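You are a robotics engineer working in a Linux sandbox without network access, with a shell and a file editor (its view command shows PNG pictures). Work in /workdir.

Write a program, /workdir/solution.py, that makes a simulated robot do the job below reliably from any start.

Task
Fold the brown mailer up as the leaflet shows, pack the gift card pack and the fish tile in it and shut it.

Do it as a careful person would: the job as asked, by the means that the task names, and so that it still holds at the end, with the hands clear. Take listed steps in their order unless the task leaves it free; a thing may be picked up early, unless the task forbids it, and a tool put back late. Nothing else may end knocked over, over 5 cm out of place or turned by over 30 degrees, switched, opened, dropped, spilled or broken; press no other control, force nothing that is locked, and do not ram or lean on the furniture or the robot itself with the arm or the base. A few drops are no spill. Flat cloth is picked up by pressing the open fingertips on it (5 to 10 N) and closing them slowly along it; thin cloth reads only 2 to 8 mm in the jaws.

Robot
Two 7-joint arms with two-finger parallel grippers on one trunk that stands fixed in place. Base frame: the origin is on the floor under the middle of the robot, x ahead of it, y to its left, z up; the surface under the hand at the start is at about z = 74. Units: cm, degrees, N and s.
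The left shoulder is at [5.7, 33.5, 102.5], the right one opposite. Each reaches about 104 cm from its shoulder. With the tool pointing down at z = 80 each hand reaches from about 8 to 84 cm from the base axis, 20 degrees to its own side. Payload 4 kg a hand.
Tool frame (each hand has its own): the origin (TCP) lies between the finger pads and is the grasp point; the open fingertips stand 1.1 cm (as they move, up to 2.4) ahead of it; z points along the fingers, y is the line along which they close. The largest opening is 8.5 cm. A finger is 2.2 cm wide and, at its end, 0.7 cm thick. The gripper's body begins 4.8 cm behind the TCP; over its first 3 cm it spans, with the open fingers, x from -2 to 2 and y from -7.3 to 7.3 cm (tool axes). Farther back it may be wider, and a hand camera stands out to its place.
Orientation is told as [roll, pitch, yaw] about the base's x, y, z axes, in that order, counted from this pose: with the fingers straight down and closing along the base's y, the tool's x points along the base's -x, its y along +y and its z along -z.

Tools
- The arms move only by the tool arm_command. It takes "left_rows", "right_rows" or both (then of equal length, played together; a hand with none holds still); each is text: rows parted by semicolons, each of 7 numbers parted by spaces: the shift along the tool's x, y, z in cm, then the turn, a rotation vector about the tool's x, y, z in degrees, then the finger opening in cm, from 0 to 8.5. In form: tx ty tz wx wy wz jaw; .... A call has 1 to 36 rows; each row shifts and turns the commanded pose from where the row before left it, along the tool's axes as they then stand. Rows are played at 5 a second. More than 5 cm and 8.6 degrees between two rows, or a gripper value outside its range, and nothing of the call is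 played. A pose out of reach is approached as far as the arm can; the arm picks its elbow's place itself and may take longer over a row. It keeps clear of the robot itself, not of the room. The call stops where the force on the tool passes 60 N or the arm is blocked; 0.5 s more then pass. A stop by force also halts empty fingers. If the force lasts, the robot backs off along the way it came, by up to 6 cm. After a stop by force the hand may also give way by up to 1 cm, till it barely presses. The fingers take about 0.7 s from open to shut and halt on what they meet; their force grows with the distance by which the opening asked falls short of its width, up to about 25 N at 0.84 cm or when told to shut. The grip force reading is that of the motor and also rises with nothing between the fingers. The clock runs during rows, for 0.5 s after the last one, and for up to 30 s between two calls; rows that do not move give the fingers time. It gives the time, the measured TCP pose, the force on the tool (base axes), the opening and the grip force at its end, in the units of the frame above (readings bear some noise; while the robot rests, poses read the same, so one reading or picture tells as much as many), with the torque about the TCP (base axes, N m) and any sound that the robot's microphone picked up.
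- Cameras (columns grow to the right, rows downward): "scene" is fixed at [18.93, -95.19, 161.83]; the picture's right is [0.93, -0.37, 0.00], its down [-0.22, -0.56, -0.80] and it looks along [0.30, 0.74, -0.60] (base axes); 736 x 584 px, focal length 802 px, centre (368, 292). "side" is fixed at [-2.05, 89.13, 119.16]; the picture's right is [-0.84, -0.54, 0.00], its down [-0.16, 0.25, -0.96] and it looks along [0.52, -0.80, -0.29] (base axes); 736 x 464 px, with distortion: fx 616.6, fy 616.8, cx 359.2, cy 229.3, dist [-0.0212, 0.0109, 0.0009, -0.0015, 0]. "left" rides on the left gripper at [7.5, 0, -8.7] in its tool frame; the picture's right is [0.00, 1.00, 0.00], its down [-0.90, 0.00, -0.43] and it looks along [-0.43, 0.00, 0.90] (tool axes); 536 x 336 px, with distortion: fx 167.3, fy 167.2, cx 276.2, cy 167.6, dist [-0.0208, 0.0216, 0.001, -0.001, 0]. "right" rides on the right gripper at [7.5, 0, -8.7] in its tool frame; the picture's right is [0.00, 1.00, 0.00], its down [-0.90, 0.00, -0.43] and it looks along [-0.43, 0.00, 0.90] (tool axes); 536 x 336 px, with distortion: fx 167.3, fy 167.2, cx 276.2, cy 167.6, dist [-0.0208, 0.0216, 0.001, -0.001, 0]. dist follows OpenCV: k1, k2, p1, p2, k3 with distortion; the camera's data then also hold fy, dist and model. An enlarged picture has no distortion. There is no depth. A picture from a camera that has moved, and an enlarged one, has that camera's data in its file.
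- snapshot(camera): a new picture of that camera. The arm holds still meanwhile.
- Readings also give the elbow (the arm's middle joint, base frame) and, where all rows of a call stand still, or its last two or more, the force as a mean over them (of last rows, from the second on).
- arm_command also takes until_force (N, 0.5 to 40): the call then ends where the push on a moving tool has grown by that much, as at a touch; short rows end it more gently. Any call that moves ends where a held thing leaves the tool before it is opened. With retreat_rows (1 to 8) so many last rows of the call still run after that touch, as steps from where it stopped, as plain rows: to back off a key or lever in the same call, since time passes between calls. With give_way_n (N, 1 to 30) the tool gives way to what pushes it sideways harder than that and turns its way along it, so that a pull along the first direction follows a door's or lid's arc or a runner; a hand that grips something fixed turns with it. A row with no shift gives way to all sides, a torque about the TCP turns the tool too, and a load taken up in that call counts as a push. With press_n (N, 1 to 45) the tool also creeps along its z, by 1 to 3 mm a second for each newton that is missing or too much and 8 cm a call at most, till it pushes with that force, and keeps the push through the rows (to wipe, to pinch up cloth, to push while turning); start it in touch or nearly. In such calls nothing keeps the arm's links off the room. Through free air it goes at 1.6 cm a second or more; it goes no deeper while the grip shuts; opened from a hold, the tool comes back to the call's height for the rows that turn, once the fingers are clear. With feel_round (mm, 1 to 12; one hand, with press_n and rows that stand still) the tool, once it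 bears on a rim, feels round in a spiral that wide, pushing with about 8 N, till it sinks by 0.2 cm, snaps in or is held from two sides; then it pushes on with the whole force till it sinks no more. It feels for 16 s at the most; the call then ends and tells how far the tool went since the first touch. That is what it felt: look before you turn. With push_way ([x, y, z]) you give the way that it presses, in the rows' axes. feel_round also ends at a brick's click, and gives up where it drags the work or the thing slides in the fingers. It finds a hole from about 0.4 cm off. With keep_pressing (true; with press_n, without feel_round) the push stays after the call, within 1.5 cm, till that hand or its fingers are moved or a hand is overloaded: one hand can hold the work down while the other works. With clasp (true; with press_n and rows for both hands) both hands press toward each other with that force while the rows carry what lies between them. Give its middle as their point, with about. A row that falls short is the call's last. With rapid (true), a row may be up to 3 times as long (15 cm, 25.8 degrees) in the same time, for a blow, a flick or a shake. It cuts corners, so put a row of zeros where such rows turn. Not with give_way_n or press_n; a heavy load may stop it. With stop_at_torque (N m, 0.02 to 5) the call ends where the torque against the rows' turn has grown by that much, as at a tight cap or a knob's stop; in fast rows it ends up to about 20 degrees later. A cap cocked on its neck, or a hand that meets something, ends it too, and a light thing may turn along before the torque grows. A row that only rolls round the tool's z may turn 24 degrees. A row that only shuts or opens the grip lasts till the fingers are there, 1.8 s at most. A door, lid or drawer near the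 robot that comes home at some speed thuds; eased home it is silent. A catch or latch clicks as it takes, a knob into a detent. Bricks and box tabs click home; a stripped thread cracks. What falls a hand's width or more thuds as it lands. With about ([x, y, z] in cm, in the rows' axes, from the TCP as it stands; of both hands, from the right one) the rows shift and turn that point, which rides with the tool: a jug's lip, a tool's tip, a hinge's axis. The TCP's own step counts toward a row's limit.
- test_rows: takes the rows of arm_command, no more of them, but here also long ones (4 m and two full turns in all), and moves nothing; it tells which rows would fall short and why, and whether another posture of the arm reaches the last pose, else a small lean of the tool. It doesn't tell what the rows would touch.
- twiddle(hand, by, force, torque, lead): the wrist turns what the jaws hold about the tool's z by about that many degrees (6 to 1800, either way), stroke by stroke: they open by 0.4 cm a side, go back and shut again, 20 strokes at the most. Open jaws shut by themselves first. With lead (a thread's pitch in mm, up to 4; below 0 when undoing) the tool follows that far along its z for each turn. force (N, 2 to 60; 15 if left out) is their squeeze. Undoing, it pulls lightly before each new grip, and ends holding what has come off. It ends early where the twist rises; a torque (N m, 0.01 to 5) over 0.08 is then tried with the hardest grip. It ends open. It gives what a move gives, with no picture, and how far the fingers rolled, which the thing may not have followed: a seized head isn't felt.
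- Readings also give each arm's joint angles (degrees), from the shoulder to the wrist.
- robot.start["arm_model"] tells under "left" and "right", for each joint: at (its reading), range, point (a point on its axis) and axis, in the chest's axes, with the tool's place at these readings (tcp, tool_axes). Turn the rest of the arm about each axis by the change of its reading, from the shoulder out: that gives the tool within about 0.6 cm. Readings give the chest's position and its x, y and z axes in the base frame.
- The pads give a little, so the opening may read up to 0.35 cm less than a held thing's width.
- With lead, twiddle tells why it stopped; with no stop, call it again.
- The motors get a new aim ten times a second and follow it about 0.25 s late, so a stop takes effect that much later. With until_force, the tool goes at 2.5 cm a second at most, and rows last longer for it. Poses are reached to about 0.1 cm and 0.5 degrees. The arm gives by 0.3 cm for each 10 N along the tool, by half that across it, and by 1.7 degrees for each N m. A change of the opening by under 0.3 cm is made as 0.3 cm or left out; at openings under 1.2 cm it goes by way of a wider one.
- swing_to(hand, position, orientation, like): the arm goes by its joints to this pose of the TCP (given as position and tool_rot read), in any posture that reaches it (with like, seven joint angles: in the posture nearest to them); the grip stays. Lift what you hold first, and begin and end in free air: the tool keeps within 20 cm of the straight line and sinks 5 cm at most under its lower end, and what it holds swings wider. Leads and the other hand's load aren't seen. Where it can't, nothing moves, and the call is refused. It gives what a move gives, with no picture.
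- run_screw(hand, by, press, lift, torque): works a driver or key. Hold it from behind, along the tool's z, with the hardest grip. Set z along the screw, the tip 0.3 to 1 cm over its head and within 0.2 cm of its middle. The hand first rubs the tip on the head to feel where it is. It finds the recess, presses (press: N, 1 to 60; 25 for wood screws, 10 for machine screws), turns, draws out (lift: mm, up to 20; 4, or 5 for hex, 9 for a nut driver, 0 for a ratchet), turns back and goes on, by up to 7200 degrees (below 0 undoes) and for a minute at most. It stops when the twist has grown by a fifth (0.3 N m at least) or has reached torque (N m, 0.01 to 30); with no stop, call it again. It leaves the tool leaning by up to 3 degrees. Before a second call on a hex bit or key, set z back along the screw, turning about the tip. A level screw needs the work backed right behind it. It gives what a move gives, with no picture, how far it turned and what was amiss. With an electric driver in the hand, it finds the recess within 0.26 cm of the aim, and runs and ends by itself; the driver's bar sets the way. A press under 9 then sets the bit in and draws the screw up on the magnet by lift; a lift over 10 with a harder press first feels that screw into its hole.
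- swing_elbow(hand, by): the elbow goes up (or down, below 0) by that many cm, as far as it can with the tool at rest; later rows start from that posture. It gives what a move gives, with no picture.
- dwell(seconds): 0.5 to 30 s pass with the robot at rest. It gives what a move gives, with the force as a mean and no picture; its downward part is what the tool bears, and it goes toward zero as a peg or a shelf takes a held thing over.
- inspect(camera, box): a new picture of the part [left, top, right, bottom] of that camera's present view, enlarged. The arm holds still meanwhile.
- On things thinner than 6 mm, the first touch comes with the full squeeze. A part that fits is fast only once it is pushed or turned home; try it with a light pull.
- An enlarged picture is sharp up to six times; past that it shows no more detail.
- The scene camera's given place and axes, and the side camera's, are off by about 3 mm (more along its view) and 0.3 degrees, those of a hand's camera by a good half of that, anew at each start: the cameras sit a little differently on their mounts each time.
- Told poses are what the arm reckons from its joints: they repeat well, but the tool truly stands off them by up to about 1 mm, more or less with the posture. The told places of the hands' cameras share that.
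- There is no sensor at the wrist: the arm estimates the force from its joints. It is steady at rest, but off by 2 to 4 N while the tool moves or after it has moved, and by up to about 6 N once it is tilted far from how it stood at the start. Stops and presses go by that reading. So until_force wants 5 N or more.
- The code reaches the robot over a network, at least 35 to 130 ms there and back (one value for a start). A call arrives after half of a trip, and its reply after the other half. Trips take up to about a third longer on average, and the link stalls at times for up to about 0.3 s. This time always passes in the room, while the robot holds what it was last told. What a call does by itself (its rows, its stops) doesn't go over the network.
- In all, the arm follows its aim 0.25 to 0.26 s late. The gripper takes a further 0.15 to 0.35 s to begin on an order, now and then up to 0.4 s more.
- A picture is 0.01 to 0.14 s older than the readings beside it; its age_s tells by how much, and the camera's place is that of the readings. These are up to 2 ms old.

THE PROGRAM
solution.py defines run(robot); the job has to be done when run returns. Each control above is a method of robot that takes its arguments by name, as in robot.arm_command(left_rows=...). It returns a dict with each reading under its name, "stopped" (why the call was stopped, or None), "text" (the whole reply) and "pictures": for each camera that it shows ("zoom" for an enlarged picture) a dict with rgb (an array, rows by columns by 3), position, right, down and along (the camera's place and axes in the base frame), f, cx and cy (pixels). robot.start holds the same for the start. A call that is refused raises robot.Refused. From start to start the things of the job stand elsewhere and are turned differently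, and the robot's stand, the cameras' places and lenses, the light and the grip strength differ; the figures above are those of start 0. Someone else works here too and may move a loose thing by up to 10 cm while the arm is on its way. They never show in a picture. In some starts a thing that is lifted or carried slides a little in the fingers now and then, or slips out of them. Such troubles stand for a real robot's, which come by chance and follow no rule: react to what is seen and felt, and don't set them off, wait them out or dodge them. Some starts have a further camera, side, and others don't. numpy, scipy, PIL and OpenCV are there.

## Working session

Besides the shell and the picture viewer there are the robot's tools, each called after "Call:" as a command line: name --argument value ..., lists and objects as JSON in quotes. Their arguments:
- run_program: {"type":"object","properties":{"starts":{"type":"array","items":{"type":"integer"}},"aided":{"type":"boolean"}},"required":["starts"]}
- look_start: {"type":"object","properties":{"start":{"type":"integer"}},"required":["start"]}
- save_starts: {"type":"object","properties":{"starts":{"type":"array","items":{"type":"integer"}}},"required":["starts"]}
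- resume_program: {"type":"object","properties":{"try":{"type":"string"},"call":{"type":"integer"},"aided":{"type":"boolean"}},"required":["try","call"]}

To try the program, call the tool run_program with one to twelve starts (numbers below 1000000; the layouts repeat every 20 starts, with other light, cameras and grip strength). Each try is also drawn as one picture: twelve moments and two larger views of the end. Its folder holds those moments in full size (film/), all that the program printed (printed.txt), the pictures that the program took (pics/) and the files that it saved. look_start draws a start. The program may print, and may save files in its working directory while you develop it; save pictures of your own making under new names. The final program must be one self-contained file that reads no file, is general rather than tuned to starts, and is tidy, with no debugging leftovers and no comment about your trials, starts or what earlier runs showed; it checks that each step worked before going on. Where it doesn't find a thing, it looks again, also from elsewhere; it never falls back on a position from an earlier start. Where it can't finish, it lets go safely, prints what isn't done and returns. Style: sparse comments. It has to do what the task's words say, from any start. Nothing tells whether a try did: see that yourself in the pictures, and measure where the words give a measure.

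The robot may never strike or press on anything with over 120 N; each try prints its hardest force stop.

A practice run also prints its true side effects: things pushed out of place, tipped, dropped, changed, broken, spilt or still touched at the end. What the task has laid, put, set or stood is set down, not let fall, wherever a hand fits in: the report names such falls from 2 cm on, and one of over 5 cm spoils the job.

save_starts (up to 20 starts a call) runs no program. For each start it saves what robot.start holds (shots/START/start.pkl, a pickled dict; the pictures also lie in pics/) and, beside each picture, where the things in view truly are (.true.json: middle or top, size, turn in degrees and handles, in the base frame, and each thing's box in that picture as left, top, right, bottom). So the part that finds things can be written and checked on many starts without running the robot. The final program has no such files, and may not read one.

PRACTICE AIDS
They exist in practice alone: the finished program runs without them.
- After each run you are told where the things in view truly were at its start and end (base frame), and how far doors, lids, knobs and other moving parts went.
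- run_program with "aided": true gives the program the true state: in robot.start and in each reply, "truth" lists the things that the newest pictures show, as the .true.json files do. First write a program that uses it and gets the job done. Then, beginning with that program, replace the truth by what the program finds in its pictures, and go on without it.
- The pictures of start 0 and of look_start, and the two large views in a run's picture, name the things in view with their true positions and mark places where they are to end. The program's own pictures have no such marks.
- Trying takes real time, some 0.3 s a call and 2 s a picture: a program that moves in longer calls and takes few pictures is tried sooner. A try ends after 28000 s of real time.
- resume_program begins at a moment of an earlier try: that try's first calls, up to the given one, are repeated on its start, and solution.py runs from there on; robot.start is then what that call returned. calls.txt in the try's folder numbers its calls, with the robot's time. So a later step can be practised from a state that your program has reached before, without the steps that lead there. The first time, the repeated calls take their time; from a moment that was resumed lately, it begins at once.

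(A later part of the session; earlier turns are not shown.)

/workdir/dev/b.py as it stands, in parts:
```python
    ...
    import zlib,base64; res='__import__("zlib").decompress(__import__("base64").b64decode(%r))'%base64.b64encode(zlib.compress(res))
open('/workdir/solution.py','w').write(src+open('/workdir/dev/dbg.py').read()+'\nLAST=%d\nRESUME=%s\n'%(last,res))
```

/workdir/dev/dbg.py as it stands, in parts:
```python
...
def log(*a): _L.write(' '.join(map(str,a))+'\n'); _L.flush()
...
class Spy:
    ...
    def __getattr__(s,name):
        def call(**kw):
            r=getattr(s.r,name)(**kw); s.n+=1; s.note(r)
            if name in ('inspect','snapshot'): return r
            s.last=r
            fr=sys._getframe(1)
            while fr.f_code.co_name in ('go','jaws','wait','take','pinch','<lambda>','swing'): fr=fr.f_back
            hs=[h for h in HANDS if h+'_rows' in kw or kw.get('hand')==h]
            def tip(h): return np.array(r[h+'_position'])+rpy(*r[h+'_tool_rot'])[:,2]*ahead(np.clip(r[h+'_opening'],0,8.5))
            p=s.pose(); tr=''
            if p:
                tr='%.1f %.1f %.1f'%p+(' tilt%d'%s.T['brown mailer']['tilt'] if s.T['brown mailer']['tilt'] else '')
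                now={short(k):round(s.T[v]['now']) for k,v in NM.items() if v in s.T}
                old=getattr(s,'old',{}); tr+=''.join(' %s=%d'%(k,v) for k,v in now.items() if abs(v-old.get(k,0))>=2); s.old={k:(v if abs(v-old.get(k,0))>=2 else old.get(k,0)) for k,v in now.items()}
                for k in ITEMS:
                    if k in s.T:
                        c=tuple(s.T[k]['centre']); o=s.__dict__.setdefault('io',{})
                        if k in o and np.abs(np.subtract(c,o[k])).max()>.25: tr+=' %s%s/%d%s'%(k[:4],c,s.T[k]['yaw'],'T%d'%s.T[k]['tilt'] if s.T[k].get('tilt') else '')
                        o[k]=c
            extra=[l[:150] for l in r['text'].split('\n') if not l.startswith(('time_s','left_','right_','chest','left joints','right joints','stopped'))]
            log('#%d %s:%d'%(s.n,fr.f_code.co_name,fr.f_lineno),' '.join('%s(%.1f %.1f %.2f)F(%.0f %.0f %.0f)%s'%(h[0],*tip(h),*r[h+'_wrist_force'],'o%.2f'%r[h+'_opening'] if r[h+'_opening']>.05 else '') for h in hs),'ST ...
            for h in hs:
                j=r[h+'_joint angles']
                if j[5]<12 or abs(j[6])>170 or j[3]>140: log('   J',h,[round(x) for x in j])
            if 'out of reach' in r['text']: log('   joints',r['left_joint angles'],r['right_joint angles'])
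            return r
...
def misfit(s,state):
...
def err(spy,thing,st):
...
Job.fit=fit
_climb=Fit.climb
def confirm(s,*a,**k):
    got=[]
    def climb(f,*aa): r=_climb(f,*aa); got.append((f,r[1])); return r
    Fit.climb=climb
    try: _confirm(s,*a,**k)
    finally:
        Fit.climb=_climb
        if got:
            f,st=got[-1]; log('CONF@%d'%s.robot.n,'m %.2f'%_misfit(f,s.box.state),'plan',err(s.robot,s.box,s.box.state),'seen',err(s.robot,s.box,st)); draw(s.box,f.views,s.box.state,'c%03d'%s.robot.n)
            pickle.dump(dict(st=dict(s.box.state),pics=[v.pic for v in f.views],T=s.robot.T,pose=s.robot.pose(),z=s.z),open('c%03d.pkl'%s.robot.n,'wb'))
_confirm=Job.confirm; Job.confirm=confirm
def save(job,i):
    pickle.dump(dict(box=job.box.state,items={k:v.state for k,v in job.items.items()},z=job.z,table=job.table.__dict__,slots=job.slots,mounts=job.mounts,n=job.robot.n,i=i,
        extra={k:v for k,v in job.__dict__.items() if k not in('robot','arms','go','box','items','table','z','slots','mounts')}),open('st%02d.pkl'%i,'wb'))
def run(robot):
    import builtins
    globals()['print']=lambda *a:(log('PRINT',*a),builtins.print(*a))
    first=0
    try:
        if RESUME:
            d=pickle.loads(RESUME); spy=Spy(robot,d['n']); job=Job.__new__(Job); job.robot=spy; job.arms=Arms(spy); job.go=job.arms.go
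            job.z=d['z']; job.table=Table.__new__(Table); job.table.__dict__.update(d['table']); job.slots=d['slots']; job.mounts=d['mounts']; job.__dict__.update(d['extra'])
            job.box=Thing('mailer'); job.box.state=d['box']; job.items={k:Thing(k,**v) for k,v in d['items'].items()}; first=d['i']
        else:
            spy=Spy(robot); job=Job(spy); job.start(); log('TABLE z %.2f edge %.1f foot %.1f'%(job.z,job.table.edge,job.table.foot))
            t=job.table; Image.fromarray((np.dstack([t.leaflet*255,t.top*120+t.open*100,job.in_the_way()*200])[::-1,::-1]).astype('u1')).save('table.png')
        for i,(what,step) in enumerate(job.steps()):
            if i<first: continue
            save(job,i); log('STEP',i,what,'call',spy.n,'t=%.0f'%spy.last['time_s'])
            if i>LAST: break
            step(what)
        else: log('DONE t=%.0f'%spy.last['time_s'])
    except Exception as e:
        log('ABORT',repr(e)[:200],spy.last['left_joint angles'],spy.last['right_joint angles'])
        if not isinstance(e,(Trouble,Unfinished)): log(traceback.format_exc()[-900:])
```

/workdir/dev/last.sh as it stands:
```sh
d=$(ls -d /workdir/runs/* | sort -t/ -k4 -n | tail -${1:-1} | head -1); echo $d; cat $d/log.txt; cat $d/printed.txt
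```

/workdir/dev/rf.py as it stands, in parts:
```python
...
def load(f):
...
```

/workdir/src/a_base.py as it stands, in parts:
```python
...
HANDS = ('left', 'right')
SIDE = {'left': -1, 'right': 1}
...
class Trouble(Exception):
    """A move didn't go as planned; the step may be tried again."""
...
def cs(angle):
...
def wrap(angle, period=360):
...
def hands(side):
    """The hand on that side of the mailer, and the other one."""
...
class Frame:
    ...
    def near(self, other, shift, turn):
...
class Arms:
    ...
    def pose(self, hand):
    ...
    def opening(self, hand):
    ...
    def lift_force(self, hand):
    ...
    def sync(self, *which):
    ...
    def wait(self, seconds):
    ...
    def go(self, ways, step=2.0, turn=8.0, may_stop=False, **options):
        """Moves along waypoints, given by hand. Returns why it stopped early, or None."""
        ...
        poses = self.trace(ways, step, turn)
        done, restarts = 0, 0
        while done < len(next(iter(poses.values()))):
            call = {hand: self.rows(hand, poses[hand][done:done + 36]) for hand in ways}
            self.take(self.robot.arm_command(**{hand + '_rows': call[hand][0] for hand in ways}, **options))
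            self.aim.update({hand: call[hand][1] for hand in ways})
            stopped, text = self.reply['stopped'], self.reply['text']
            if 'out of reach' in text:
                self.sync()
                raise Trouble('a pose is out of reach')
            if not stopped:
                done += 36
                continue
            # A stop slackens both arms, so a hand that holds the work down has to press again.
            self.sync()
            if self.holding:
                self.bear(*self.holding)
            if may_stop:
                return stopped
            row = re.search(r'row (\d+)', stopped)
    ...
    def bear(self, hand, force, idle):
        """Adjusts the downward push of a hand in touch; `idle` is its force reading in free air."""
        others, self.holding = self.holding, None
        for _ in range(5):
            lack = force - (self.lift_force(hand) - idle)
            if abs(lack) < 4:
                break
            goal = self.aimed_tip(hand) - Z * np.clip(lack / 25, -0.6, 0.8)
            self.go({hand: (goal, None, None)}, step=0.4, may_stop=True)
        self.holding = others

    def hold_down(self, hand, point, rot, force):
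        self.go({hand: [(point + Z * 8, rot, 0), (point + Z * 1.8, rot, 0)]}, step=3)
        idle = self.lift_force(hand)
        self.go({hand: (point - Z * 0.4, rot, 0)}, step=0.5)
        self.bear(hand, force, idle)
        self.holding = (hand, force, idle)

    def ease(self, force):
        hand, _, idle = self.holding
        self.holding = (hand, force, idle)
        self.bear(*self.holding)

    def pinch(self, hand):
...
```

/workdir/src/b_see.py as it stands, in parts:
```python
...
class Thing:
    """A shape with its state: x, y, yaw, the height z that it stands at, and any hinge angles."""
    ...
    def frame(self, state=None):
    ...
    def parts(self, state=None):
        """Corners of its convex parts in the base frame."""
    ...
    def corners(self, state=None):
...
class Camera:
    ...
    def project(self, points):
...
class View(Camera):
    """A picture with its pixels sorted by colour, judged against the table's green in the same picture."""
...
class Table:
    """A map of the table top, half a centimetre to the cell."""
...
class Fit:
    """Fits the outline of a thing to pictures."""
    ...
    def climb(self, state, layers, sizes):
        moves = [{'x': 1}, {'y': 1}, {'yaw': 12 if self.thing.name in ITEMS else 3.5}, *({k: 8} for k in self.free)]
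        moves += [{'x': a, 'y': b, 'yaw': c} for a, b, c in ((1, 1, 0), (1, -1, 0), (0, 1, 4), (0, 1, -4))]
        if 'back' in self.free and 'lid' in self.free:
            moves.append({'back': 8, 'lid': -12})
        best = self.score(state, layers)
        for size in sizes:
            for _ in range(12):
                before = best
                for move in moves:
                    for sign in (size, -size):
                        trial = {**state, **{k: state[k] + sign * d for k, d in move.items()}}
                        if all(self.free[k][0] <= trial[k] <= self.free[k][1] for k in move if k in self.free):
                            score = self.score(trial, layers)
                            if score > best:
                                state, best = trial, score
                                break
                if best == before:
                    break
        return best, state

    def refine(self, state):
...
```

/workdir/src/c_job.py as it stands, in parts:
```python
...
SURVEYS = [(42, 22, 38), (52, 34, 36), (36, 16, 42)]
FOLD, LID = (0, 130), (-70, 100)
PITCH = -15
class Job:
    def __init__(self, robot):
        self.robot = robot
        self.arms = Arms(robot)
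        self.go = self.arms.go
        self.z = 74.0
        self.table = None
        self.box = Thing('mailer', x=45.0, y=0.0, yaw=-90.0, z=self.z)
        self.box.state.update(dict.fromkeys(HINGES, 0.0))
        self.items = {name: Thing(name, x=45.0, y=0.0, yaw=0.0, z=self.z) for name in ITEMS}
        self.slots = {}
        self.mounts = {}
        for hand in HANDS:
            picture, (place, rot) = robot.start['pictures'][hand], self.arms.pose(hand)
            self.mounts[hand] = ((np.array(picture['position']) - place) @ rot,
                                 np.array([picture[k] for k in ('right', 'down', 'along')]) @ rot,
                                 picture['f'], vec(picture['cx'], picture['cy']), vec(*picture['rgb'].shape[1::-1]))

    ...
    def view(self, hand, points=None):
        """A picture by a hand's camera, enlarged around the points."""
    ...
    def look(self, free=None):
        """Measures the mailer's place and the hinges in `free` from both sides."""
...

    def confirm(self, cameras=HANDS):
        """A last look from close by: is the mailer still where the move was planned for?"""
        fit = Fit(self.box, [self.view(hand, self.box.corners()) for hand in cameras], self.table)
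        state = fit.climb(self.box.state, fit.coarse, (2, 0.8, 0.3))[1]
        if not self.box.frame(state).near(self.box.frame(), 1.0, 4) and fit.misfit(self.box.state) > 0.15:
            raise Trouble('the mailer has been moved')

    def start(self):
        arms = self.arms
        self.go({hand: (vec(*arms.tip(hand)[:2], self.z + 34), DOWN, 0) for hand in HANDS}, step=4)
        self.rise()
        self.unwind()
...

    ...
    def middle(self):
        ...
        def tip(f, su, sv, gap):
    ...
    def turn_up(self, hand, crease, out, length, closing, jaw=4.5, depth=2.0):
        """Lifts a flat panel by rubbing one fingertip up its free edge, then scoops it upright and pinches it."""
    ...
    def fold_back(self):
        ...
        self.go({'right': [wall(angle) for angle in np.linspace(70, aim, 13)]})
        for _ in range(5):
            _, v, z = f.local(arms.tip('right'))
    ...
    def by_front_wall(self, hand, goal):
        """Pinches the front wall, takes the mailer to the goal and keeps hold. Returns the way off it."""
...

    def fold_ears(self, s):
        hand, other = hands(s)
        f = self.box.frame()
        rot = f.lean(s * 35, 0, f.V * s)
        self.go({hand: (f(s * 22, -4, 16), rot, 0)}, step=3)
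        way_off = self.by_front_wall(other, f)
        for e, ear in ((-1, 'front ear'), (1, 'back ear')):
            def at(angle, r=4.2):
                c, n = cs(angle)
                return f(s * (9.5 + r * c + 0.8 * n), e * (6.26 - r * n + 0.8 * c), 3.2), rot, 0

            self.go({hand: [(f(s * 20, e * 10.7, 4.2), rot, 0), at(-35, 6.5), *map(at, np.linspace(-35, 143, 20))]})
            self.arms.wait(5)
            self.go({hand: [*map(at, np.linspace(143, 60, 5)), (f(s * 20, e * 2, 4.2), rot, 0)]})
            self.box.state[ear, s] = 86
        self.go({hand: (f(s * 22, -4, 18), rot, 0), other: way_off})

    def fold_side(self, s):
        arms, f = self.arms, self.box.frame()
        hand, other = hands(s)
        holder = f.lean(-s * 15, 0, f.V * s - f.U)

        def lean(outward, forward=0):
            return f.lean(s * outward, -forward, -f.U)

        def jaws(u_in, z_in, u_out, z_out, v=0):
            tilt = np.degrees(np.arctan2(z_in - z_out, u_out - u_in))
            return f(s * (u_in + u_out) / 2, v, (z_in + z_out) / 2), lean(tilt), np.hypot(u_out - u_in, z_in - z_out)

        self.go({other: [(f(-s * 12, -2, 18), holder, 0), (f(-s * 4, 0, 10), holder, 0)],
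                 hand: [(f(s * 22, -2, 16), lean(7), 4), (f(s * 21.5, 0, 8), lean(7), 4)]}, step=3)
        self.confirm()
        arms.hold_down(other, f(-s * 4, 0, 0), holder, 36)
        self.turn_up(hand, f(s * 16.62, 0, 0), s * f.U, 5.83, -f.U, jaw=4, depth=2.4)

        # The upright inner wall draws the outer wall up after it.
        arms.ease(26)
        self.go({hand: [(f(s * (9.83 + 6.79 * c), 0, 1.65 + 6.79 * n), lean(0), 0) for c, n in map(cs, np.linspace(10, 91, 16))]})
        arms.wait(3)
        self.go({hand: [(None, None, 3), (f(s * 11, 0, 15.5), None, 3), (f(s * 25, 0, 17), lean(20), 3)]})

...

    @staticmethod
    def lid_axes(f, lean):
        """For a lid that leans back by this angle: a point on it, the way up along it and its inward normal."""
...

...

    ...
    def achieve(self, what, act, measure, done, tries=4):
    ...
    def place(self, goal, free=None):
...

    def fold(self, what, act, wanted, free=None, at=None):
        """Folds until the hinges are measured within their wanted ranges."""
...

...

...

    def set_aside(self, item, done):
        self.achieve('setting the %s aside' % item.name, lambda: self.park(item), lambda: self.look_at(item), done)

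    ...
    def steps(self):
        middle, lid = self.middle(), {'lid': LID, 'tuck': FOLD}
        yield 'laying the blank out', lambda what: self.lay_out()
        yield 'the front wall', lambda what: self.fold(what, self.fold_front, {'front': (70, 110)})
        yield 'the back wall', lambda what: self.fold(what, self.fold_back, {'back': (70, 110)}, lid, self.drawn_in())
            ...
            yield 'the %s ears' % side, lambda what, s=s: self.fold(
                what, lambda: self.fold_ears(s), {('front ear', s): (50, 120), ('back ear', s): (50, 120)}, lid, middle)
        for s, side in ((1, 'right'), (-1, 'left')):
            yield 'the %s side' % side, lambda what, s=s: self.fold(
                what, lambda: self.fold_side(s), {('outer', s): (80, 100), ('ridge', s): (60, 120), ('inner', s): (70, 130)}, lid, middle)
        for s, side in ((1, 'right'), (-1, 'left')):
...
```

```bash
cd /workdir; cat dev/rf.py; cat dev/vt.py; grep -n "back" runs/048_start19/log.txt | cut -c1-220 | head -12; grep -n "back" runs/045_start19/log.txt runs/044_start19/log.txt | cut -c1-220 | head -8
```

```text
# refit saved fits offline: rf.py run [pattern]
import sys,pickle,glob,time
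exec(open('/workdir/src/a_base.py').read()+open('/workdir/src/b_see.py').read())
def load(f):
    d=pickle.load(open(f,'rb')); vs=[View(p,d['z']) for p in d['pics']]
    st=sorted(glob.glob(f.rsplit('/',1)[0]+'/st*.pkl'))
    if st: tb=Table.__new__(Table); tb.__dict__.update(pickle.load(open(st[0],'rb'))['table'])
    else: tb=Table(vs,d['z'])
    th=Thing(d['name']); th.state=d['st0']; return d,vs,tb,th
if __name__=='__main__':
  for f in sorted(glob.glob('/workdir/runs/%03d_*/f%s.pkl'%(int(sys.argv[1]),sys.argv[2] if len(sys.argv)>2 else '*'))):
    d,vs,tb,th=load(f); F=Fit(th,vs,tb,d['free']); s=F.refine(F.search() if d['search'] else th.state)
    p=d['pose'] if d['name']=='mailer' else (*d['T'][d['name']]['centre'][:2],d['T'][d['name']]['yaw'])
    print(f[-13:],'m%.2f err %.2f %.2f %.1f'%(F.misfit(s),s['x']-p[0],s['y']-p[1],wrap(s['yaw']-p[2],180)),{k:round(s[k]) for k in d['free'] or {}},tb.edge,tb.foot)
import sys,pickle,time,json
sys.path.insert(0,'/workdir/dev')
exec(open('/workdir/src/a_base.py').read()+open('/workdir/src/b_see.py').read())
from cstat import truth
from PIL import Image
np.set_printoptions(precision=2,suppress=True,linewidth=200)
def und(p):
    K=np.array([[p['f'],0,p['cx']-.5],[0,p['fy'],p['cy']-.5],[0,0,1]]); K2=np.array([[230,0,367.5],[0,230,230],[0,0,1.]])
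    m=cv2.initUndistortRectifyMap(K,np.array(p['dist']),None,K2,(736,461),cv2.CV_32FC1)
    return dict(p,rgb=cv2.remap(p['rgb'],*m,cv2.INTER_CUBIC),f=230,cx=368,cy=230.5)
def paint(v):
    im=np.zeros((*v.shape,3),np.uint8); im[v.green]=(0,110,0); im[v.brown]=(200,150,60); im[v.white]=255; im[v.marks['fish tile']]=(0,0,255); im[v.marks['gift card pack']]=(255,0,0); return im
if __name__=='__main__':
  ims=[]
  for i in map(int,sys.argv[1:]):
    st=pickle.load(open(f'/workdir/shots/{i}/start.pkl','rb')); T=truth(i); t0=time.time()
    vs=[View(und(st['pictures'][h]),74) for h in HANDS]; tb=Table(vs,74)
    out=[]
    for nm,k in (('mailer','brown mailer'),*((n,n) for n in ITEMS)):
        th=Thing(nm,x=0,y=0,yaw=0,z=74); th.state.update({h:0 for h in HINGES})
        F=Fit(th,vs,tb); s=F.search()
        if s is None: out.append('none'); continue
        s=F.refine(s); t=T[k]
        out.append('%5.2f %5.2f %5.1f m%.2f'%(s['x']-t['centre'][0],s['y']-t['centre'][1],wrap(s['yaw']-t['yaw'],360 if nm=='mailer' else 180),F.misfit(s)))
    print(i,'edge %.1f foot %.1f'%(tb.edge,tb.foot),' | '.join(out),'%.1fs'%(time.time()-t0))
    ims.append(cv2.resize(paint(vs[1]),None,fx=.5,fy=.5,interpolation=cv2.INTER_AREA))
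  Image.fromarray(np.vstack([np.hstack(ims[k:k+4]) for k in range(0,len(ims)//4*4,4)])).save('/tmp/a.png')
```

```bash
cd /workdir; cat > /tmp/t1.py <<'E'
import sys; sys.path.insert(0,'/workdir/dev')
from rf import *
from PIL import Image
def draw(thing,views,pics,state):
    ims=[]
    for v,pc in zip(views,pics):
        im=pc['rgb'].copy()
        for p in thing.parts(state): cv2.polylines(im,[cv2.convexHull((v.project(p)*16).astype(np.int32))],True,(0,255,255),1,cv2.LINE_AA,4)
        ims.append(im)
    return np.hstack(ims)
d,vs,tb,th=load('/workdir/runs/063_start101/f247_mail.pkl')
th.state.update(back=89,front=90)
F=Fit(th,vs,tb,{'lid':(-70,100),'tuck':(0,130),('outer',-1):(0,130)}); s=F.refine(th.state); p=d['pose']
print('m%.2f err %.2f %.2f %.1f'%(F.misfit(s),s['x']-p[0],s['y']-p[1],wrap(s['yaw']-p[2],180)),{k:round(s[k]) for k in F.free},{k:v['now'] for k,v in d['T'].items() if 'now' in v})
Image.fromarray(draw(th,vs,d['pics'],s)).save('/tmp/a.png')
E
python3 /tmp/t1.py; grep -h "angles\|A:" runs/048_start19/log.txt | head -3; sed -n 30,46p runs/048_start19/log.txt | cut -c1-230
```

```text
m0.01 err 0.25 0.09 -0.2 {'lid': -21, 'tuck': 22, ('outer', -1): 92} {'right front ear': 89.5, 'left lid wing': 0.3, 'front wall': 89.3, 'tuck flap': 22.4, 'lid': -22.5, 'left back ear': 89.5, 'right outer wall': 89.5, 'right wall top': 91.4, 'back wall': 89.2, 'right inner wall': 87.9, 'left front ear': 89.5, 'right lid wing': 1.0, 'right back ear': 89.5, 'left outer wall': 89.5, 'left wall top': 86.8, 'left inner wall': 92.5}
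#32  l(48.86 9.51 75.40) F(-0 2 7) o1.05   | 48.5 0.1 -90.0  bw=82 fw=86 lbe=90 lfe=90 liw=120 llwg=1 low=90 lwt=58 l=-36 rbe=82? rfe=86 row=1? tf=24?
#33  l(48.84 9.52 75.33) F(-1 4 13) o1.05   | 48.5 0.1 -90.0  bw=82 fw=86 lbe=90 lfe=90 liw=120 llwg=1 low=90 lwt=59 l=-36 rbe=82? rfe=86 row=1? tf=24?
#34  l(48.83 9.51 75.28) F(-3 4 18) o1.01   ERRl 1.03 | 48.5 0.1 -90.0  bw=83 fw=86 lbe=90 lfe=90 liw=116 llwg=1 low=90 lwt=62 l=-36 rbe=82? rfe=86 row=1? tf=24?
#35  l(48.82 9.50 75.23) F(-4 5 24) o1.01   ERRl 1.27 | 48.6 0.1 -90.0  bw=83 fw=86 lbe=90 lfe=90 liw=113 llwg=1 low=90 lwt=66 l=-36 rbe=82? rfe=86 row=1? tf=24?
#36  l(48.82 9.47 75.16) F(-4 6 29) o1.05   ERRl 1.51 | 48.5 0.0 -90.0  bw=83 fw=86 lbe=90 lfe=90 liw=110 llwg=1 low=90 lwt=69 l=-36 rbe=82? rfe=86 row=1? tf=24?
#37  l(48.81 9.44 75.14) F(-4 6 35) o1.01   ERRl 1.79 | 48.5 0.0 -91.0  bw=83 fw=86 lbe=90 lfe=90 liw=110 llwg=1 low=90 lwt=69 l=-36 rbe=82? rfe=86 row=1? tf=24?
#38  l(48.81 9.42 75.10) F(-5 8 40) o1.05   ERRl 2.06 | 48.5 0.0 -91.0  bw=83 fw=86 lbe=90 lfe=90 liw=110 llwg=1 low=90 lwt=69 l=-36 rbe=82? rfe=86 row=1? tf=24?
#39  l(48.80 9.46 76.13) F(1 -0 -1) o1.01  
#40  l(48.78 9.44 76.16) F(1 0 -1) o2.48  
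#41  l(44.20 15.96 88.04) F(1 -0 -1) o2.52   | 40.3 8.2 -105.0 tilt48 bw=83 fw=86 lbe=89 lfe=89 liw=108 llwg=1 low=89 lwt=52 l=-36 rbe=82? rfe=86 row=1? tf=24?
#44  l(41.39 12.11 86.03) F(0 1 -4) o0.91 r(32.24 -12.47 88.05) F(0 -1 3) o4.51  
#45  l(41.43 11.95 76.39) F(-0 3 12) o0.91  
#46 press l(41.46 11.95 76.04) F(-6 9 53) o0.91   ERRl 2.48
#47 press l(41.48 11.91 76.03) F(-5 8 49) o0.91   ERRl 2.28
#48  r(35.29 -12.61 75.81) F(-1 1 2) o4.13  ['heard: click, click'] ERRl 2.23
#49  r(35.34 -12.57 74.27) F(-0 1 6) o4.13   ERRl 2.22
#50  r(35.81 -10.68 74.27) F(-1 -2 5) o4.13   ERRl 2.21 | 33.1 7.2 -151.0 tilt10 bw=87 fw=87 lbe=90 lfe=90 liw=97 llwg=1 low=90 lwt=83 rbe=82 rfe=86? rlwg=1 row=-1 tf=23?
```

View /tmp/a.png

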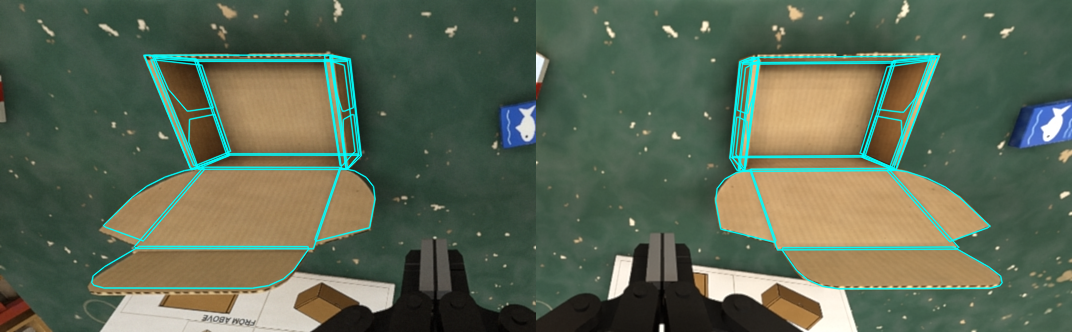

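```bash
cd /workdir; cat > dev/cf.py <<'E'
import sys; sys.path.insert(0,'/workdir/dev')
from rf import *
for f in sorted(glob.glob('/workdir/runs/%03d_*/c*.pkl'%int(sys.argv[1])))[:int(sys.argv[2]) if len(sys.argv)>2 else 99]:
    d=pickle.load(open(f,'rb')); vs=[View(p,d['z']) for p in d['pics']]
    tb=Table.__new__(Table); tb.__dict__.update(pickle.load(open(sorted(glob.glob(f.rsplit('/',1)[0]+'/st*.pkl'))[0],'rb'))['table'])
    th=Thing('mailer'); th.state=d['st']; F=Fit(th,vs,tb); out=[]
    for r in (1,2,4,8):
        ms=[F.misfit({**th.state,'x':th['x']+r*cs(a)[0],'y':th['y']+r*cs(a)[1]}) for a in range(0,360,45)]
        out.append('%d: %.2f-%.2f'%(r,min(ms),max(ms)))
    print(f[-8:],'m0 %.2f'%F.misfit(th.state),' '.join(out))
E
python3 dev/cf.py 63 10
```

```text
c029.pkl m0 0.08 1: 0.23-0.29 2: 0.33-0.41 4: 0.40-0.44 8: 0.43-0.50
c038.pkl m0 0.05 1: 0.14-0.31 2: 0.29-0.43 4: 0.36-0.47 8: 0.44-1.00
c048.pkl m0 0.03 1: 0.03-0.24 2: 0.12-0.35 4: 0.22-0.47 8: 0.30-0.46
c072.pkl m0 0.04 1: 0.13-0.21 2: 0.20-0.28 4: 0.29-0.39 8: 0.39-0.46
c109.pkl m0 0.05 1: 0.16-0.40 2: 0.26-0.47 4: 0.38-0.52 8: 0.44-0.50
c120.pkl m0 0.06 1: 0.17-0.39 2: 0.23-0.46 4: 0.27-0.50 8: 0.33-0.49
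c137.pkl m0 0.08 1: 0.16-0.43 2: 0.25-0.48 4: 0.28-0.50 8: 0.35-0.50
c153.pkl m0 0.04 1: 0.17-0.37 2: 0.18-0.47 4: 0.26-0.48 8: 0.33-0.50
c207.pkl m0 0.07 1: 0.19-0.38 2: 0.25-0.46 4: 0.28-0.49 8: 0.31-0.49
c250.pkl m0 0.07 1: 0.19-0.42 2: 0.28-0.47 4: 0.33-0.50 8: 0.35-0.50
```

```bash
cd /workdir; python3 - <<'E'
p='src/c_job.py'; s=open(p).read()
old=s[s.index("    def confirm(self"):s.index("    def start(self)")]
s=s.replace(old,'''    def confirm(self):
        """A last look from close by: is the mailer still where the move was planned for?"""
        f = self.box.frame()
        if self.doubted and f.near(self.doubted, 0.5, 2):
            return
        if Fit(self.box, [self.view(hand, self.box.corners()) for hand in HANDS], self.table).misfit(self.box.state) > 0.17:
            self.doubted = f
            raise Trouble('the mailer seems to have been moved')

''')
s=s.replace("        self.slots = {}\n","        self.slots = {}\n        self.locked = set()\n        self.doubted = None\n")
old=s[s.index("    def fold_ears(self"):s.index("    @staticmethod\n    def lid_axes")]
s=s.replace(old,'''    def fold_ears(self, s):
        hand, other = hands(s)
        f = self.box.frame()
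        self.go({hand: (f(s * 22, -4, 16), f.lean(s * 35, 0, f.V * s), 0)}, step=3)
        way_off = self.by_front_wall(other, f)
        for e, ear, hinge, forward in ((-1, 'front ear', 6.26, 0), (1, 'back ear', 6.7, 15)):
            rot = f.lean(s * 35, -forward, f.V * s)

            def at(angle, r=4.2):
                c, n = cs(angle)
                return f(s * (9.5 + r * c + 0.8 * n), e * (hinge - r * n + 0.8 * c), 3.2), rot, 0

            self.go({hand: [(f(s * 20, e * 10.7, 4.2), rot, 0), at(-35, 6.5), *map(at, np.linspace(-35, 145, 20))]})
            self.arms.wait(5)
            self.go({hand: [*map(at, np.linspace(145, 60, 5)), (f(s * 20, e * 2, 4.2), rot, 0)]})
            self.box.state[ear, s] = 85
        self.go({hand: (f(s * 22, -4, 18), rot, 0), other: way_off})

    def fold_side(self, s):
        """Takes up the side where it stands: flat, half raised, or rolled but not yet locked."""
        arms, f, outer = self.arms, self.box.frame(), self.box['outer', s]
        hand, other = hands(s)
        holder, level = f.lean(-s * 15, 0, f.V * s - f.U), f.lean(0, 0, -f.U)
        self.go({other: [(f(-s * 12, -2, 18), holder, 0), (f(-s * 4, 0, 10), holder, 0)],
                 hand: [(f(s * 22, -2, 16), level, 4), (f(s * 22, 0, 8 if outer < 25 else 16), level, 4)]}, step=3)
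        self.confirm()
        arms.hold_down(other, f(-s * 4, 0, 0), holder, 36 if outer < 25 else 26)
        if outer < 25:
            self.raise_side(s)
        if not self.locked and outer < 75:
            self.right_back_wall(other)
        if outer < 75:
            self.roll_side(s)
        else:
            self.go({hand: [(f(s * 9.4, 2.5, 10), level, 3), (f(s * 9.4, 2.5, 2.6), level, 3)]})
        self.press_ridge(s)
        self.go({hand: [(f(s * 9.4, -2, 10), None, None), (f(s * 18, -2, 18), level, 0)]})
        if arms.opening(other) > 0.12:
            arms.jaws(other, 3)
        self.go({other: [(arms.tip(other) + Z * 9, None, None), (f(-s * 20, -2, 18), None, 0)]})

    def raise_side(self, s):
        """Turns the inner wall up and draws the outer wall up after it."""
        f, hand = self.box.frame(), hands(s)[0]
        self.turn_up(hand, f(s * 16.62, 0, 0), s * f.U, 5.83, -f.U, jaw=4, depth=2.4)
        self.arms.ease(26)
        self.go({hand: [(f(s * (9.83 + 6.79 * c), 0, 1.65 + 6.79 * n), None, 0) for c, n in map(cs, np.linspace(10, 91, 16))]})
        self.arms.wait(3)
        self.box.state.update({('outer', s): 47, ('inner', s): 25})
        self.go({hand: [(None, None, 3), (f(s * 11, 0, 15.5), None, 3), (f(s * 25, 0, 17), f.lean(s * 20, 0, -f.U), 3)]})

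    def right_back_wall(self, hand):
        """Holds the back wall upright by one ear; were it to lean, the other ear would jam under the ridge."""
        arms, f, s = self.arms, self.box.frame(), SIDE[hand]
        level = f.lean(0, 0, -f.U)
        self.go({hand: [(arms.tip(hand) + Z * 8.5, None, 0), (f(s * 10, 2, 9), level, 4.5), (f(s * 10, 2.3, 2.8), level, 4.5),
                        (f(s * 9.5, 2.3, 2.8), level, 0.7)]}, step=1.5)
        idle = arms.lift_force(hand)
        arms.pinch(hand)
        self.go({hand: (f(s * 9.5, 1.9, 1.7), f.lean(0, -10, -f.U), 0)}, step=0.3)
        arms.keep_down(hand, 15, idle)

    def roll_side(self, s):
        """One finger holds the outer wall up while the other rolls the inner wall over it and down."""
        f, hand = self.box.frame(), hands(s)[0]

        def jaws(u_in, z_in, u_out, z_out):
            tilt = np.degrees(np.arctan2(z_in - z_out, u_out - u_in))
            return f(s * (u_in + u_out) / 2, 2.5, (z_in + z_out) / 2), f.lean(s * tilt, 0, -f.U), np.hypot(u_out - u_in, z_in - z_out)

        self.go({hand: [jaws(24, 12, 28, 7.5), jaws(18.5, 8.5, 22.5, 4)]})
        self.go({hand: [jaws(15.5, 8.5, 19.5, 4), jaws(12.5, 9, 16.5, 4.5), jaws(9.5, 9.3, 13.5, 4.8)]}, step=1)
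        self.go({hand: [jaws(7.8, 9, 11.5, 4.3), jaws(6.6, 8.4, 10.2, 3.6)]}, step=0.7)
        self.go({hand: [jaws(9.2 - 3.9 * cs(a)[0], 6.3 - 3.9 * cs(a)[1], 10, np.interp(a, (-30, 0, 45, 90), (3.6, 3.3, 2.5, 2.4)))
                        for a in np.linspace(-25, 78, 22)]})
        self.go({hand: [jaws(8.55, 2.6, 10.05, 2.6)] * 3})

    def press_ridge(self, s):
        """Tilted astride the wall, the palm comes down on the ridge and presses the tabs into their slots."""
        arms, f, hand = self.arms, self.box.frame(), hands(s)[0]
        self.go({hand: (f(s * 9.4, 2.8, 2.8), f.lean(0, -35, -f.U), 1.5)}, step=1, turn=5)
        arms.jaws(hand, 0.9)
        arms.heard, idle = '', arms.lift_force(hand)
        self.go({hand: (f(s * 9.4, 2.8, 1.3), None, None)}, step=0.3, may_stop=True)
        for force in (20, 30, 40, 48):
            arms.bear(hand, force, idle)
            arms.wait(1)
            if 'click' in arms.heard:
                self.locked.add(s)
                break
        arms.bear(hand, 34, idle)
        arms.wait(4)
        self.go({hand: (arms.tip(hand) + Z * 0.6, None, None)}, may_stop=True)
        arms.jaws(hand, 2.5)
        self.box.state.update({('outer', s): 89.6, ('ridge', s): 88, ('inner', s): 91, ('front ear', s): 89.5, ('back ear', s): 89.5,
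                               'front': 89, 'back': 89})

''')
old=s[s.index("    def fold(self, what"):s.index("    def set_aside")]
s=s.replace(old,'''    def fold(self, what, act, wanted, free=None, at=None, also=lambda: True):
        """Folds until the hinges are measured within their wanted ranges."""
        free = {**dict.fromkeys(wanted, FOLD), **(free or {})}

        def act_in_place():
            if at:
                self.place(at, free)
            act()

        self.achieve(what, act_in_place, lambda: self.look(free),
                     lambda: also() and all(low <= self.box[hinge] <= high for hinge, (low, high) in wanted.items()))

''')
s=s.replace("""        middle, lid = self.middle(), {'lid': LID, 'tuck': FOLD}
""","""        middle, lid = self.middle(), {'lid': LID, 'tuck': FOLD}
        walls = {'front': WALL, 'back': WALL, **lid}
""")
s=s.replace("FOLD, LID = (0, 130), (-70, 100)","FOLD, WALL, LID = (0, 130), (60, 100), (-70, 100)")
s=s.replace("{('front ear', s): (50, 120), ('back ear', s): (50, 120)}, lid, middle)","{('front ear', s): (50, 120), ('back ear', s): (50, 120)}, walls, middle)")
s=s.replace("{('outer', s): (80, 100), ('ridge', s): (60, 120), ('inner', s): (70, 130)}, lid, middle)","{('outer', s): (78, 102)}, {('ridge', s): FOLD, ('inner', s): FOLD, **walls},\n                middle, lambda: s in self.locked)")
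open(p,'w').write(s)
p='src/a_base.py'; s=open(p).read()
s=s.replace("""        self.bear(hand, force, idle)
        self.holding = (hand, force, idle)

    def ease(self, force):
        hand, _, idle = self.holding
        self.holding = (hand, force, idle)
        self.bear(*self.holding)
""","""        self.keep_down(hand, force, idle)

    def keep_down(self, hand, force, idle):
        self.bear(hand, force, idle)
        self.holding = (hand, force, idle)

    def ease(self, force):
        self.keep_down(self.holding[0], force, self.holding[2])
""")
s=s.replace("""        others, self.holding = self.holding, None
        for _ in range(5):""","""        for _ in range(5):""")
s=s.replace("""            self.go({hand: (goal, None, None)}, step=0.4, may_stop=True)
        self.holding = others
""","""            self.go({hand: (goal, None, None)}, step=0.4, may_stop=True)
""")
s=s.replace("""            self.sync()
            if self.holding:
                self.bear(*self.holding)
""","""            self.sync()
            if self.holding:
                self.keep_down(*self.holding)
""")
s=s.replace("""    def keep_down(self, hand, force, idle):
        self.bear""","""    def keep_down(self, hand, force, idle):
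        self.holding = None
        self.bear""")
open(p,'w').write(s)
p='dev/dbg.py'; s=open(p).read()
old=s[s.index("_climb=Fit.climb"):s.index("_confirm=Job.confirm")]
s=s.replace(old,'''def confirm(s,*a,**k):
    got=[]; mf=Fit.misfit
    def m(f,st): r=mf(f,st); got.append((f,r)); return r
    Fit.misfit=m
    try: _confirm(s,*a,**k)
    finally:
        Fit.misfit=mf
        if got:
            f,r=got[-1]; log('CONF@%d'%s.robot.n,'m %.2f'%r,err(s.robot,s.box,s.box.state)); draw(s.box,f.views,s.box.state,'c%03d'%s.robot.n)
            pickle.dump(dict(st=dict(s.box.state),pics=[v.pic for v in f.views],T=s.robot.T,pose=s.robot.pose(),z=s.z),open('c%03d.pkl'%s.robot.n,'wb'))
''')
s=s.replace("'left joints','right joints','stopped'))]","'left joints','right joints','stopped','stops so far'))]")
s=s.replace("'STOP '+str(r['stopped'])[:120] if r['stopped'] else ''","'STOP '+re.sub(r'stopped in row |the force on the tool |\\\\(the readings.*|; the commanded.*','',str(r['stopped']))[:90] if r['stopped'] else ''")
s=s.replace("('go','jaws','wait','take','pinch','<lambda>','swing')","('go','jaws','wait','take','pinch','<lambda>','swing','keep_down')")
s=s.replace("job.__dict__.update(d['extra'])","job.locked=set(); job.doubted=None; job.__dict__.update(d['extra'])")
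s=s.replace("if k not in('robot',","if k not in('doubted','robot',")
open(p,'w').write(s)
E
python3 dev/b.py 99 63 4
```

```text
063_start101 call 133
```

Call:
resume_program --try "063_start101" --call 133 --aided true

```text
start 101: the program ran to its end; ended at 399 s after 49 calls; force stops 0; side effects: mailer left back ear is still touched; mailer right side is still touched; mailer right inner is still touched; picture: runs/064_start101/film.png
truly, at the start (base frame, cm): brown mailer middle [53.7, 7.3, 74.1], turned 152.0 degrees; gift card pack middle [38.4, -29.2, 74.8], turned 17.0 degrees; brown mailer inside top [53.5, 7.0, 74.3], turned 152.0 degrees; fish tile middle [49.3, 32.7, 74.8], turned -170.0 degrees; brown mailer right front ear middle [47.1, 21.0, 74.1], turned to -0.0 degrees (shut 90.0, open 0.0); brown mailer left lid wing middle [55.0, -14.0, 74.1], turned to 0.0 degrees (shut 90.0, open 0.0); brown mailer front wall middle [58.0, 15.5, 74.1], turned to 0.0 degrees (shut 90.0, open 0.0); brown mailer tuck flap middle [41.3, -16.5, 74.1], turned to -0.0 degrees (shut 90.0, open 0.0); brown mailer lid middle [45.3, -8.9, 74.1], turned to -0.0 degrees (shut 90.0, open 0.0); brown mailer left back ear middle [60.4, -6.4, 74.1], turned to 0.0 degrees (shut 90.0, open 0.0); brown mailer right outer wall middle [42.3, 13.3, 74.1], turned to 0.0 degrees (shut 90.0, open 0.0); brown mailer right wall top middle [39.3, 14.9, 74.1], turned to 0.0 degrees (shut 90.0, open 0.0); brown mailer back wall middle [49.5, -0.8, 74.1], turned to -0.0 degrees (shut 90.0, open 0.0); brown mailer right inner wall middle [36.3, 16.4, 74.1], turned to 0.0 degrees (shut 90.0, open 0.0); brown mailer left front ear middle [68.8, 9.7, 74.1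], turned to -0.0 degrees (shut 90.0, open 0.0); brown mailer right lid wing middle [35.5, -3.9, 74.1], turned to 0.0 degrees (shut 90.0, open 0.0)
truly, at the end (base frame, cm): brown mailer middle [47.4, -0.1, 74.1], turned -88.0 degrees; gift card pack middle [43.8, -39.4, 74.8], turned 60.0 degrees; brown mailer inside top [47.8, -0.1, 74.3], turned -88.0 degrees; fish tile middle [49.3, 32.7, 74.8], turned -170.0 degrees; brown mailer right inner wall middle [47.7, -9.2, 77.6], turned to 121.6 degrees (shut 90.0, open 0.0); brown mailer right outer wall middle [47.7, -9.9, 77.2], turned to 90.4 degrees (shut 90.0, open 0.0); brown mailer left back ear middle [50.6, 9.5, 77.2], turned to 88.8 degrees (shut 90.0, open 0.0); brown mailer right back ear middle [51.2, -9.5, 77.2], turned to 90.0 degrees (shut 90.0, open 0.0); brown mailer right wall top middle [47.7, -9.6, 80.5], turned to 55.0 degrees (shut 90.0, open 0.0); brown mailer right front ear middle [44.0, -9.7, 77.3], turned to 90.0 degrees (shut 90.0, open 0.0); brown mailer left front ear middle [43.4, 9.4, 77.3], turned to 86.8 degrees (shut 90.0, open 0.0); brown mailer left outer wall middle [47.0, 12.8, 74.2], turned to 0.6 degrees (shut 90.0, open 0.0); brown mailer left wall top middle [46.9, 16.2, 74.2], turned to 0.3 degrees (shut 90.0, open 0.0); brown mailer left lid wing middle [55.9, 11.1, 85.8], turned to 0.3 degrees (shut 90.0, open 0.0); brown mailer back wall middle [53.6, 0.1, 77.2], turned to 88.0 degrees (shut 90.0, open 0.0); brown mailer left inner wall middle [46.7, 19.5, 74.3], turned to 0.2 degrees (shut 90.0, open 0.0)
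truly, parts that move: brown mailer right front ear turns from 90 (shut) to 0 (open) degrees: -0 at the start, -19.7 to 149.3 on the way, 90 at the end; brown mailer left lid wing turns from 90 (shut) to 0 (open) degrees: 0 at the start, 0 to 0.4 on the way, 0.3 at the end; brown mailer front wall turns from 90 (shut) to 0 (open) degrees: 0 at the start, 0 to 145 on the way, 84.5 at the end; brown mailer tuck flap turns from 90 (shut) to 0 (open) degrees: -0 at the start, -0 to 89.8 on the way, 22.4 at the end; brown mailer lid turns from 90 (shut) to 0 (open) degrees: -0 at the start, -47.9 to 7.5 on the way, -22.8 at the end; brown mailer left back ear turns from 90 (shut) to 0 (open) degrees: 0 at the start, -28.8 to 136.5 on the way, 88.8 at the end; brown mailer right outer wall turns from 90 (shut) to 0 (open) degrees: 0 at the start, -0.1 to 90.5 on the way, 90.4 at the end; brown mailer right wall top turns from 90 (shut) to 0 (open) degrees: 0 at the start, -3 to 55 on the way, 55 at the end
```

```bash
cd /workdir; sh dev/last.sh | cut -c1-190 | grep -v "stand_by" | grep -v turn_up
```

```text
/workdir/runs/064_start101
STEP 4 the right ears call 133 t=278
#134 fold_ears:958 r(42.9 -22.3 90.00)F(-1 1 2)   | 46.4 -0.2 -90.0 front=84 back=74 lid=-23 tuck=22 feL=87 beL=78 feR=-7 beR=-13
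#135 by_front_wall:943 l(40.0 7.1 83.05)F(1 1 -1)o3.08   | 46.4 -0.2 -90.0
CONF@137 m 0.08 err 0.30 -0.12 0.4
#138 by_front_wall:945 l(40.6 4.7 76.52)F(1 1 -1)o0.76   | 46.9 -0.2 -91.0
#139 by_front_wall:946 l(40.6 4.7 76.54)F(2 1 -1)o0.28   | 46.8 0.0 -89.0 front=90
#140 by_front_wall:947 l(40.6 4.7 76.54)F(2 2 -1)o0.28   | 46.8 0.0 -89.0
#141 fold_ears:967 r(43.6 -6.8 77.26)F(-2 2 2)   | 46.7 0.0 -89.1 feR=149
#142 fold_ears:968    | 46.8 0.0 -89.4
#143 fold_ears:969 r(44.8 -20.3 78.29)F(-0 -0 1)   | 46.8 0.0 -89.4 feR=87
#144 fold_ears:967 r(50.5 -6.8 77.31)F(1 2 1)   | 46.8 0.0 -89.1 back=78 beR=141
   J right [-18, 52, -43, 119, -20, -1, 100]
#145 fold_ears:968    | 46.8 0.0 -89.1
#146 fold_ears:969 r(48.8 -20.2 78.31)F(-0 4 1)   | 46.8 0.0 -89.4 back=76 beR=82
   J right [-41, 50, -46, 122, -18, 10, 114]
#147 fold_ears:971 l(40.6 21.6 93.89)F(2 0 -1) r(42.9 -22.3 92.03)F(-1 2 2)   | 46.9 0.0 -89.5
FIT@150 mailer ok m 0.02 (46.9 0.0 -89.6) err 0.04 0.01 0.4 feR=85/87 beR=76/82 front=86/90 back=71/76 lid=-13/-23 tuck=11/22
STEP 5 the right side call 150 t=328
#151 fold_side:978 l(47.0 4.0 83.93)F(2 1 1) r(47.2 -21.9 81.94)F(2 2 4)o4.03   | 46.9 0.0 -89.5 front=85
CONF@153 m 0.04 err 0.04 0.01 -0.1
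#154 hold_down:233 l(47.0 4.0 75.74)F(2 1 2)   | 46.9 0.0 -89.5
#155 hold_down:235 l(47.0 3.9 74.43)F(-3 5 16)   | 46.9 0.0 -89.5
#156 bear:230 l(47.0 3.9 74.41)F(-5 8 32)   | 46.9 0.0 -89.5
#157 bear:230 l(47.0 3.9 74.40)F(-6 9 36)   | 46.9 0.0 -89.5
#167 bear:230 l(47.1 3.9 74.39)F(-5 7 30)   | 46.9 0.0 -89.7
#168 raise_side:1001 r(47.1 -9.8 82.39)F(0 -3 -6)o0.31   | 47.0 0.0 -89.7 feR=90 beR=90 oR=90 rR=-3 iR=2
#169 raise_side:1002    | 47.0 0.0 -89.4
#170 raise_side:1004 r(47.1 -24.9 91.03)F(1 1 2)o3.00   | 47.0 0.0 -89.0 feR=87 beR=82 iR=23
#171 right_back_wall:1010 l(49.3 9.5 76.80)F(1 2 -2)o0.64   | 47.0 -0.1 -89.0 beL=88 rR=1
#172 right_back_wall:1013 l(49.3 9.5 76.80)F(0 2 -2)o0.28   | 47.1 0.0 -89.0
#173 right_back_wall:1014 l(49.0 9.5 76.02)F(2 2 7)o0.28   | 47.3 -0.1 -89.0 back=87
#174 bear:230 l(49.0 9.5 75.99)F(1 3 11)o0.28   | 47.3 -0.1 -89.0
#175 roll_side:1025 r(49.7 -20.4 80.20)F(-1 4 0)o5.99   | 47.3 -0.1 -88.5 beR=84 oR=47
#176 roll_side:1026 r(49.6 -11.4 81.08)F(-0 2 1)o5.99   | 47.3 -0.1 -88.5 feR=89 beR=89 oR=87 iR=26
#177 roll_side:1027 r(49.6 -8.4 80.03)F(0 0 4)o6.05   | 47.3 -0.1 -89.1 beL=90 oR=90 rR=11 iR=53
#178 roll_side:1028 r(49.6 -9.1 76.57)F(1 3 4)o1.71   | 47.2 0.0 -89.4 rR=36 iR=129
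#179 roll_side:1030 r(49.6 -9.2 76.64)F(0 3 2)o1.60   | 47.2 -0.1 -89.4 rR=40
#180 press_ridge:1035 r(49.9 -9.3 76.83)F(-0 2 3)o1.60   | 47.4 -0.2 -88.5 rR=42 iR=126
#181 press_ridge:1036 r(49.9 -9.5 76.81)F(-1 -2 5)o1.12   | 47.4 -0.2 -88.5 rR=51
ABORT PatternError('missing ), unterminated subpattern at position 41') [6.4, 47.0, -40.5, 107.2, 60.8, 40.8, 94.7] [27.0, 45.1, -22.7, 126.3, 114.8, 41.6, 29.3]
lib/python3.13/re/_compiler.py", line 748, in compile
    p = _parser.parse(p, flags)
    p = _parse_sub(source, state, flags & SRE_FLAG_VERBOSE, 0)
    itemsappend(_parse(source, state, verbose, nested + 1,
                ~~~~~~^^^^^^^^^^^^^^^^^^^^^^^^^^^^^^^^^^^^
                       not nested and not items))
                       ^^^^^^^^^^^^^^^^^^^^^^^^^
    raise source.error("missing ), unterminated subpattern",
                       source.tell() - start)
re.PatternError: missing ), unterminated subpattern at position 41
```

```bash
cd /workdir; python3 - <<'E'
p='dev/dbg.py'; s=open(p).read()
s=s.replace("\\\\(the readings.*","[(]the readings.*")
open(p,'w').write(s)
p='src/b_see.py'; s=open(p).read()
s=s.replace("""        if 'back' in self.free and 'lid' in self.free:
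            moves.append({'back': 8, 'lid': -12})
""","""        moves += [move for move in ({'back': 8, 'lid': -12, 'tuck': 4}, {'lid': 4, 'tuck': -12}) if set(move) <= set(self.free)]
""")
open(p,'w').write(s)
E
grep -n "the readings" dev/dbg.py | cut -c1-100; python3 dev/rf.py 64; python3 dev/b.py 99 64 5
```

```text
46:            log('#%d %s:%d'%(s.n,fr.f_code.co_name,fr.f_lineno),' '.join('%s(%.1f %.1f %.2f)F(%.0
f150_mail.pkl m0.01 err 0.04 0.01 0.4 {('front ear', 1): 85, ('back ear', 1): 74, 'front': 86, 'back': 72, 'lid': -17, 'tuck': 23} 26.0 72.5
064_start101 call 150
```

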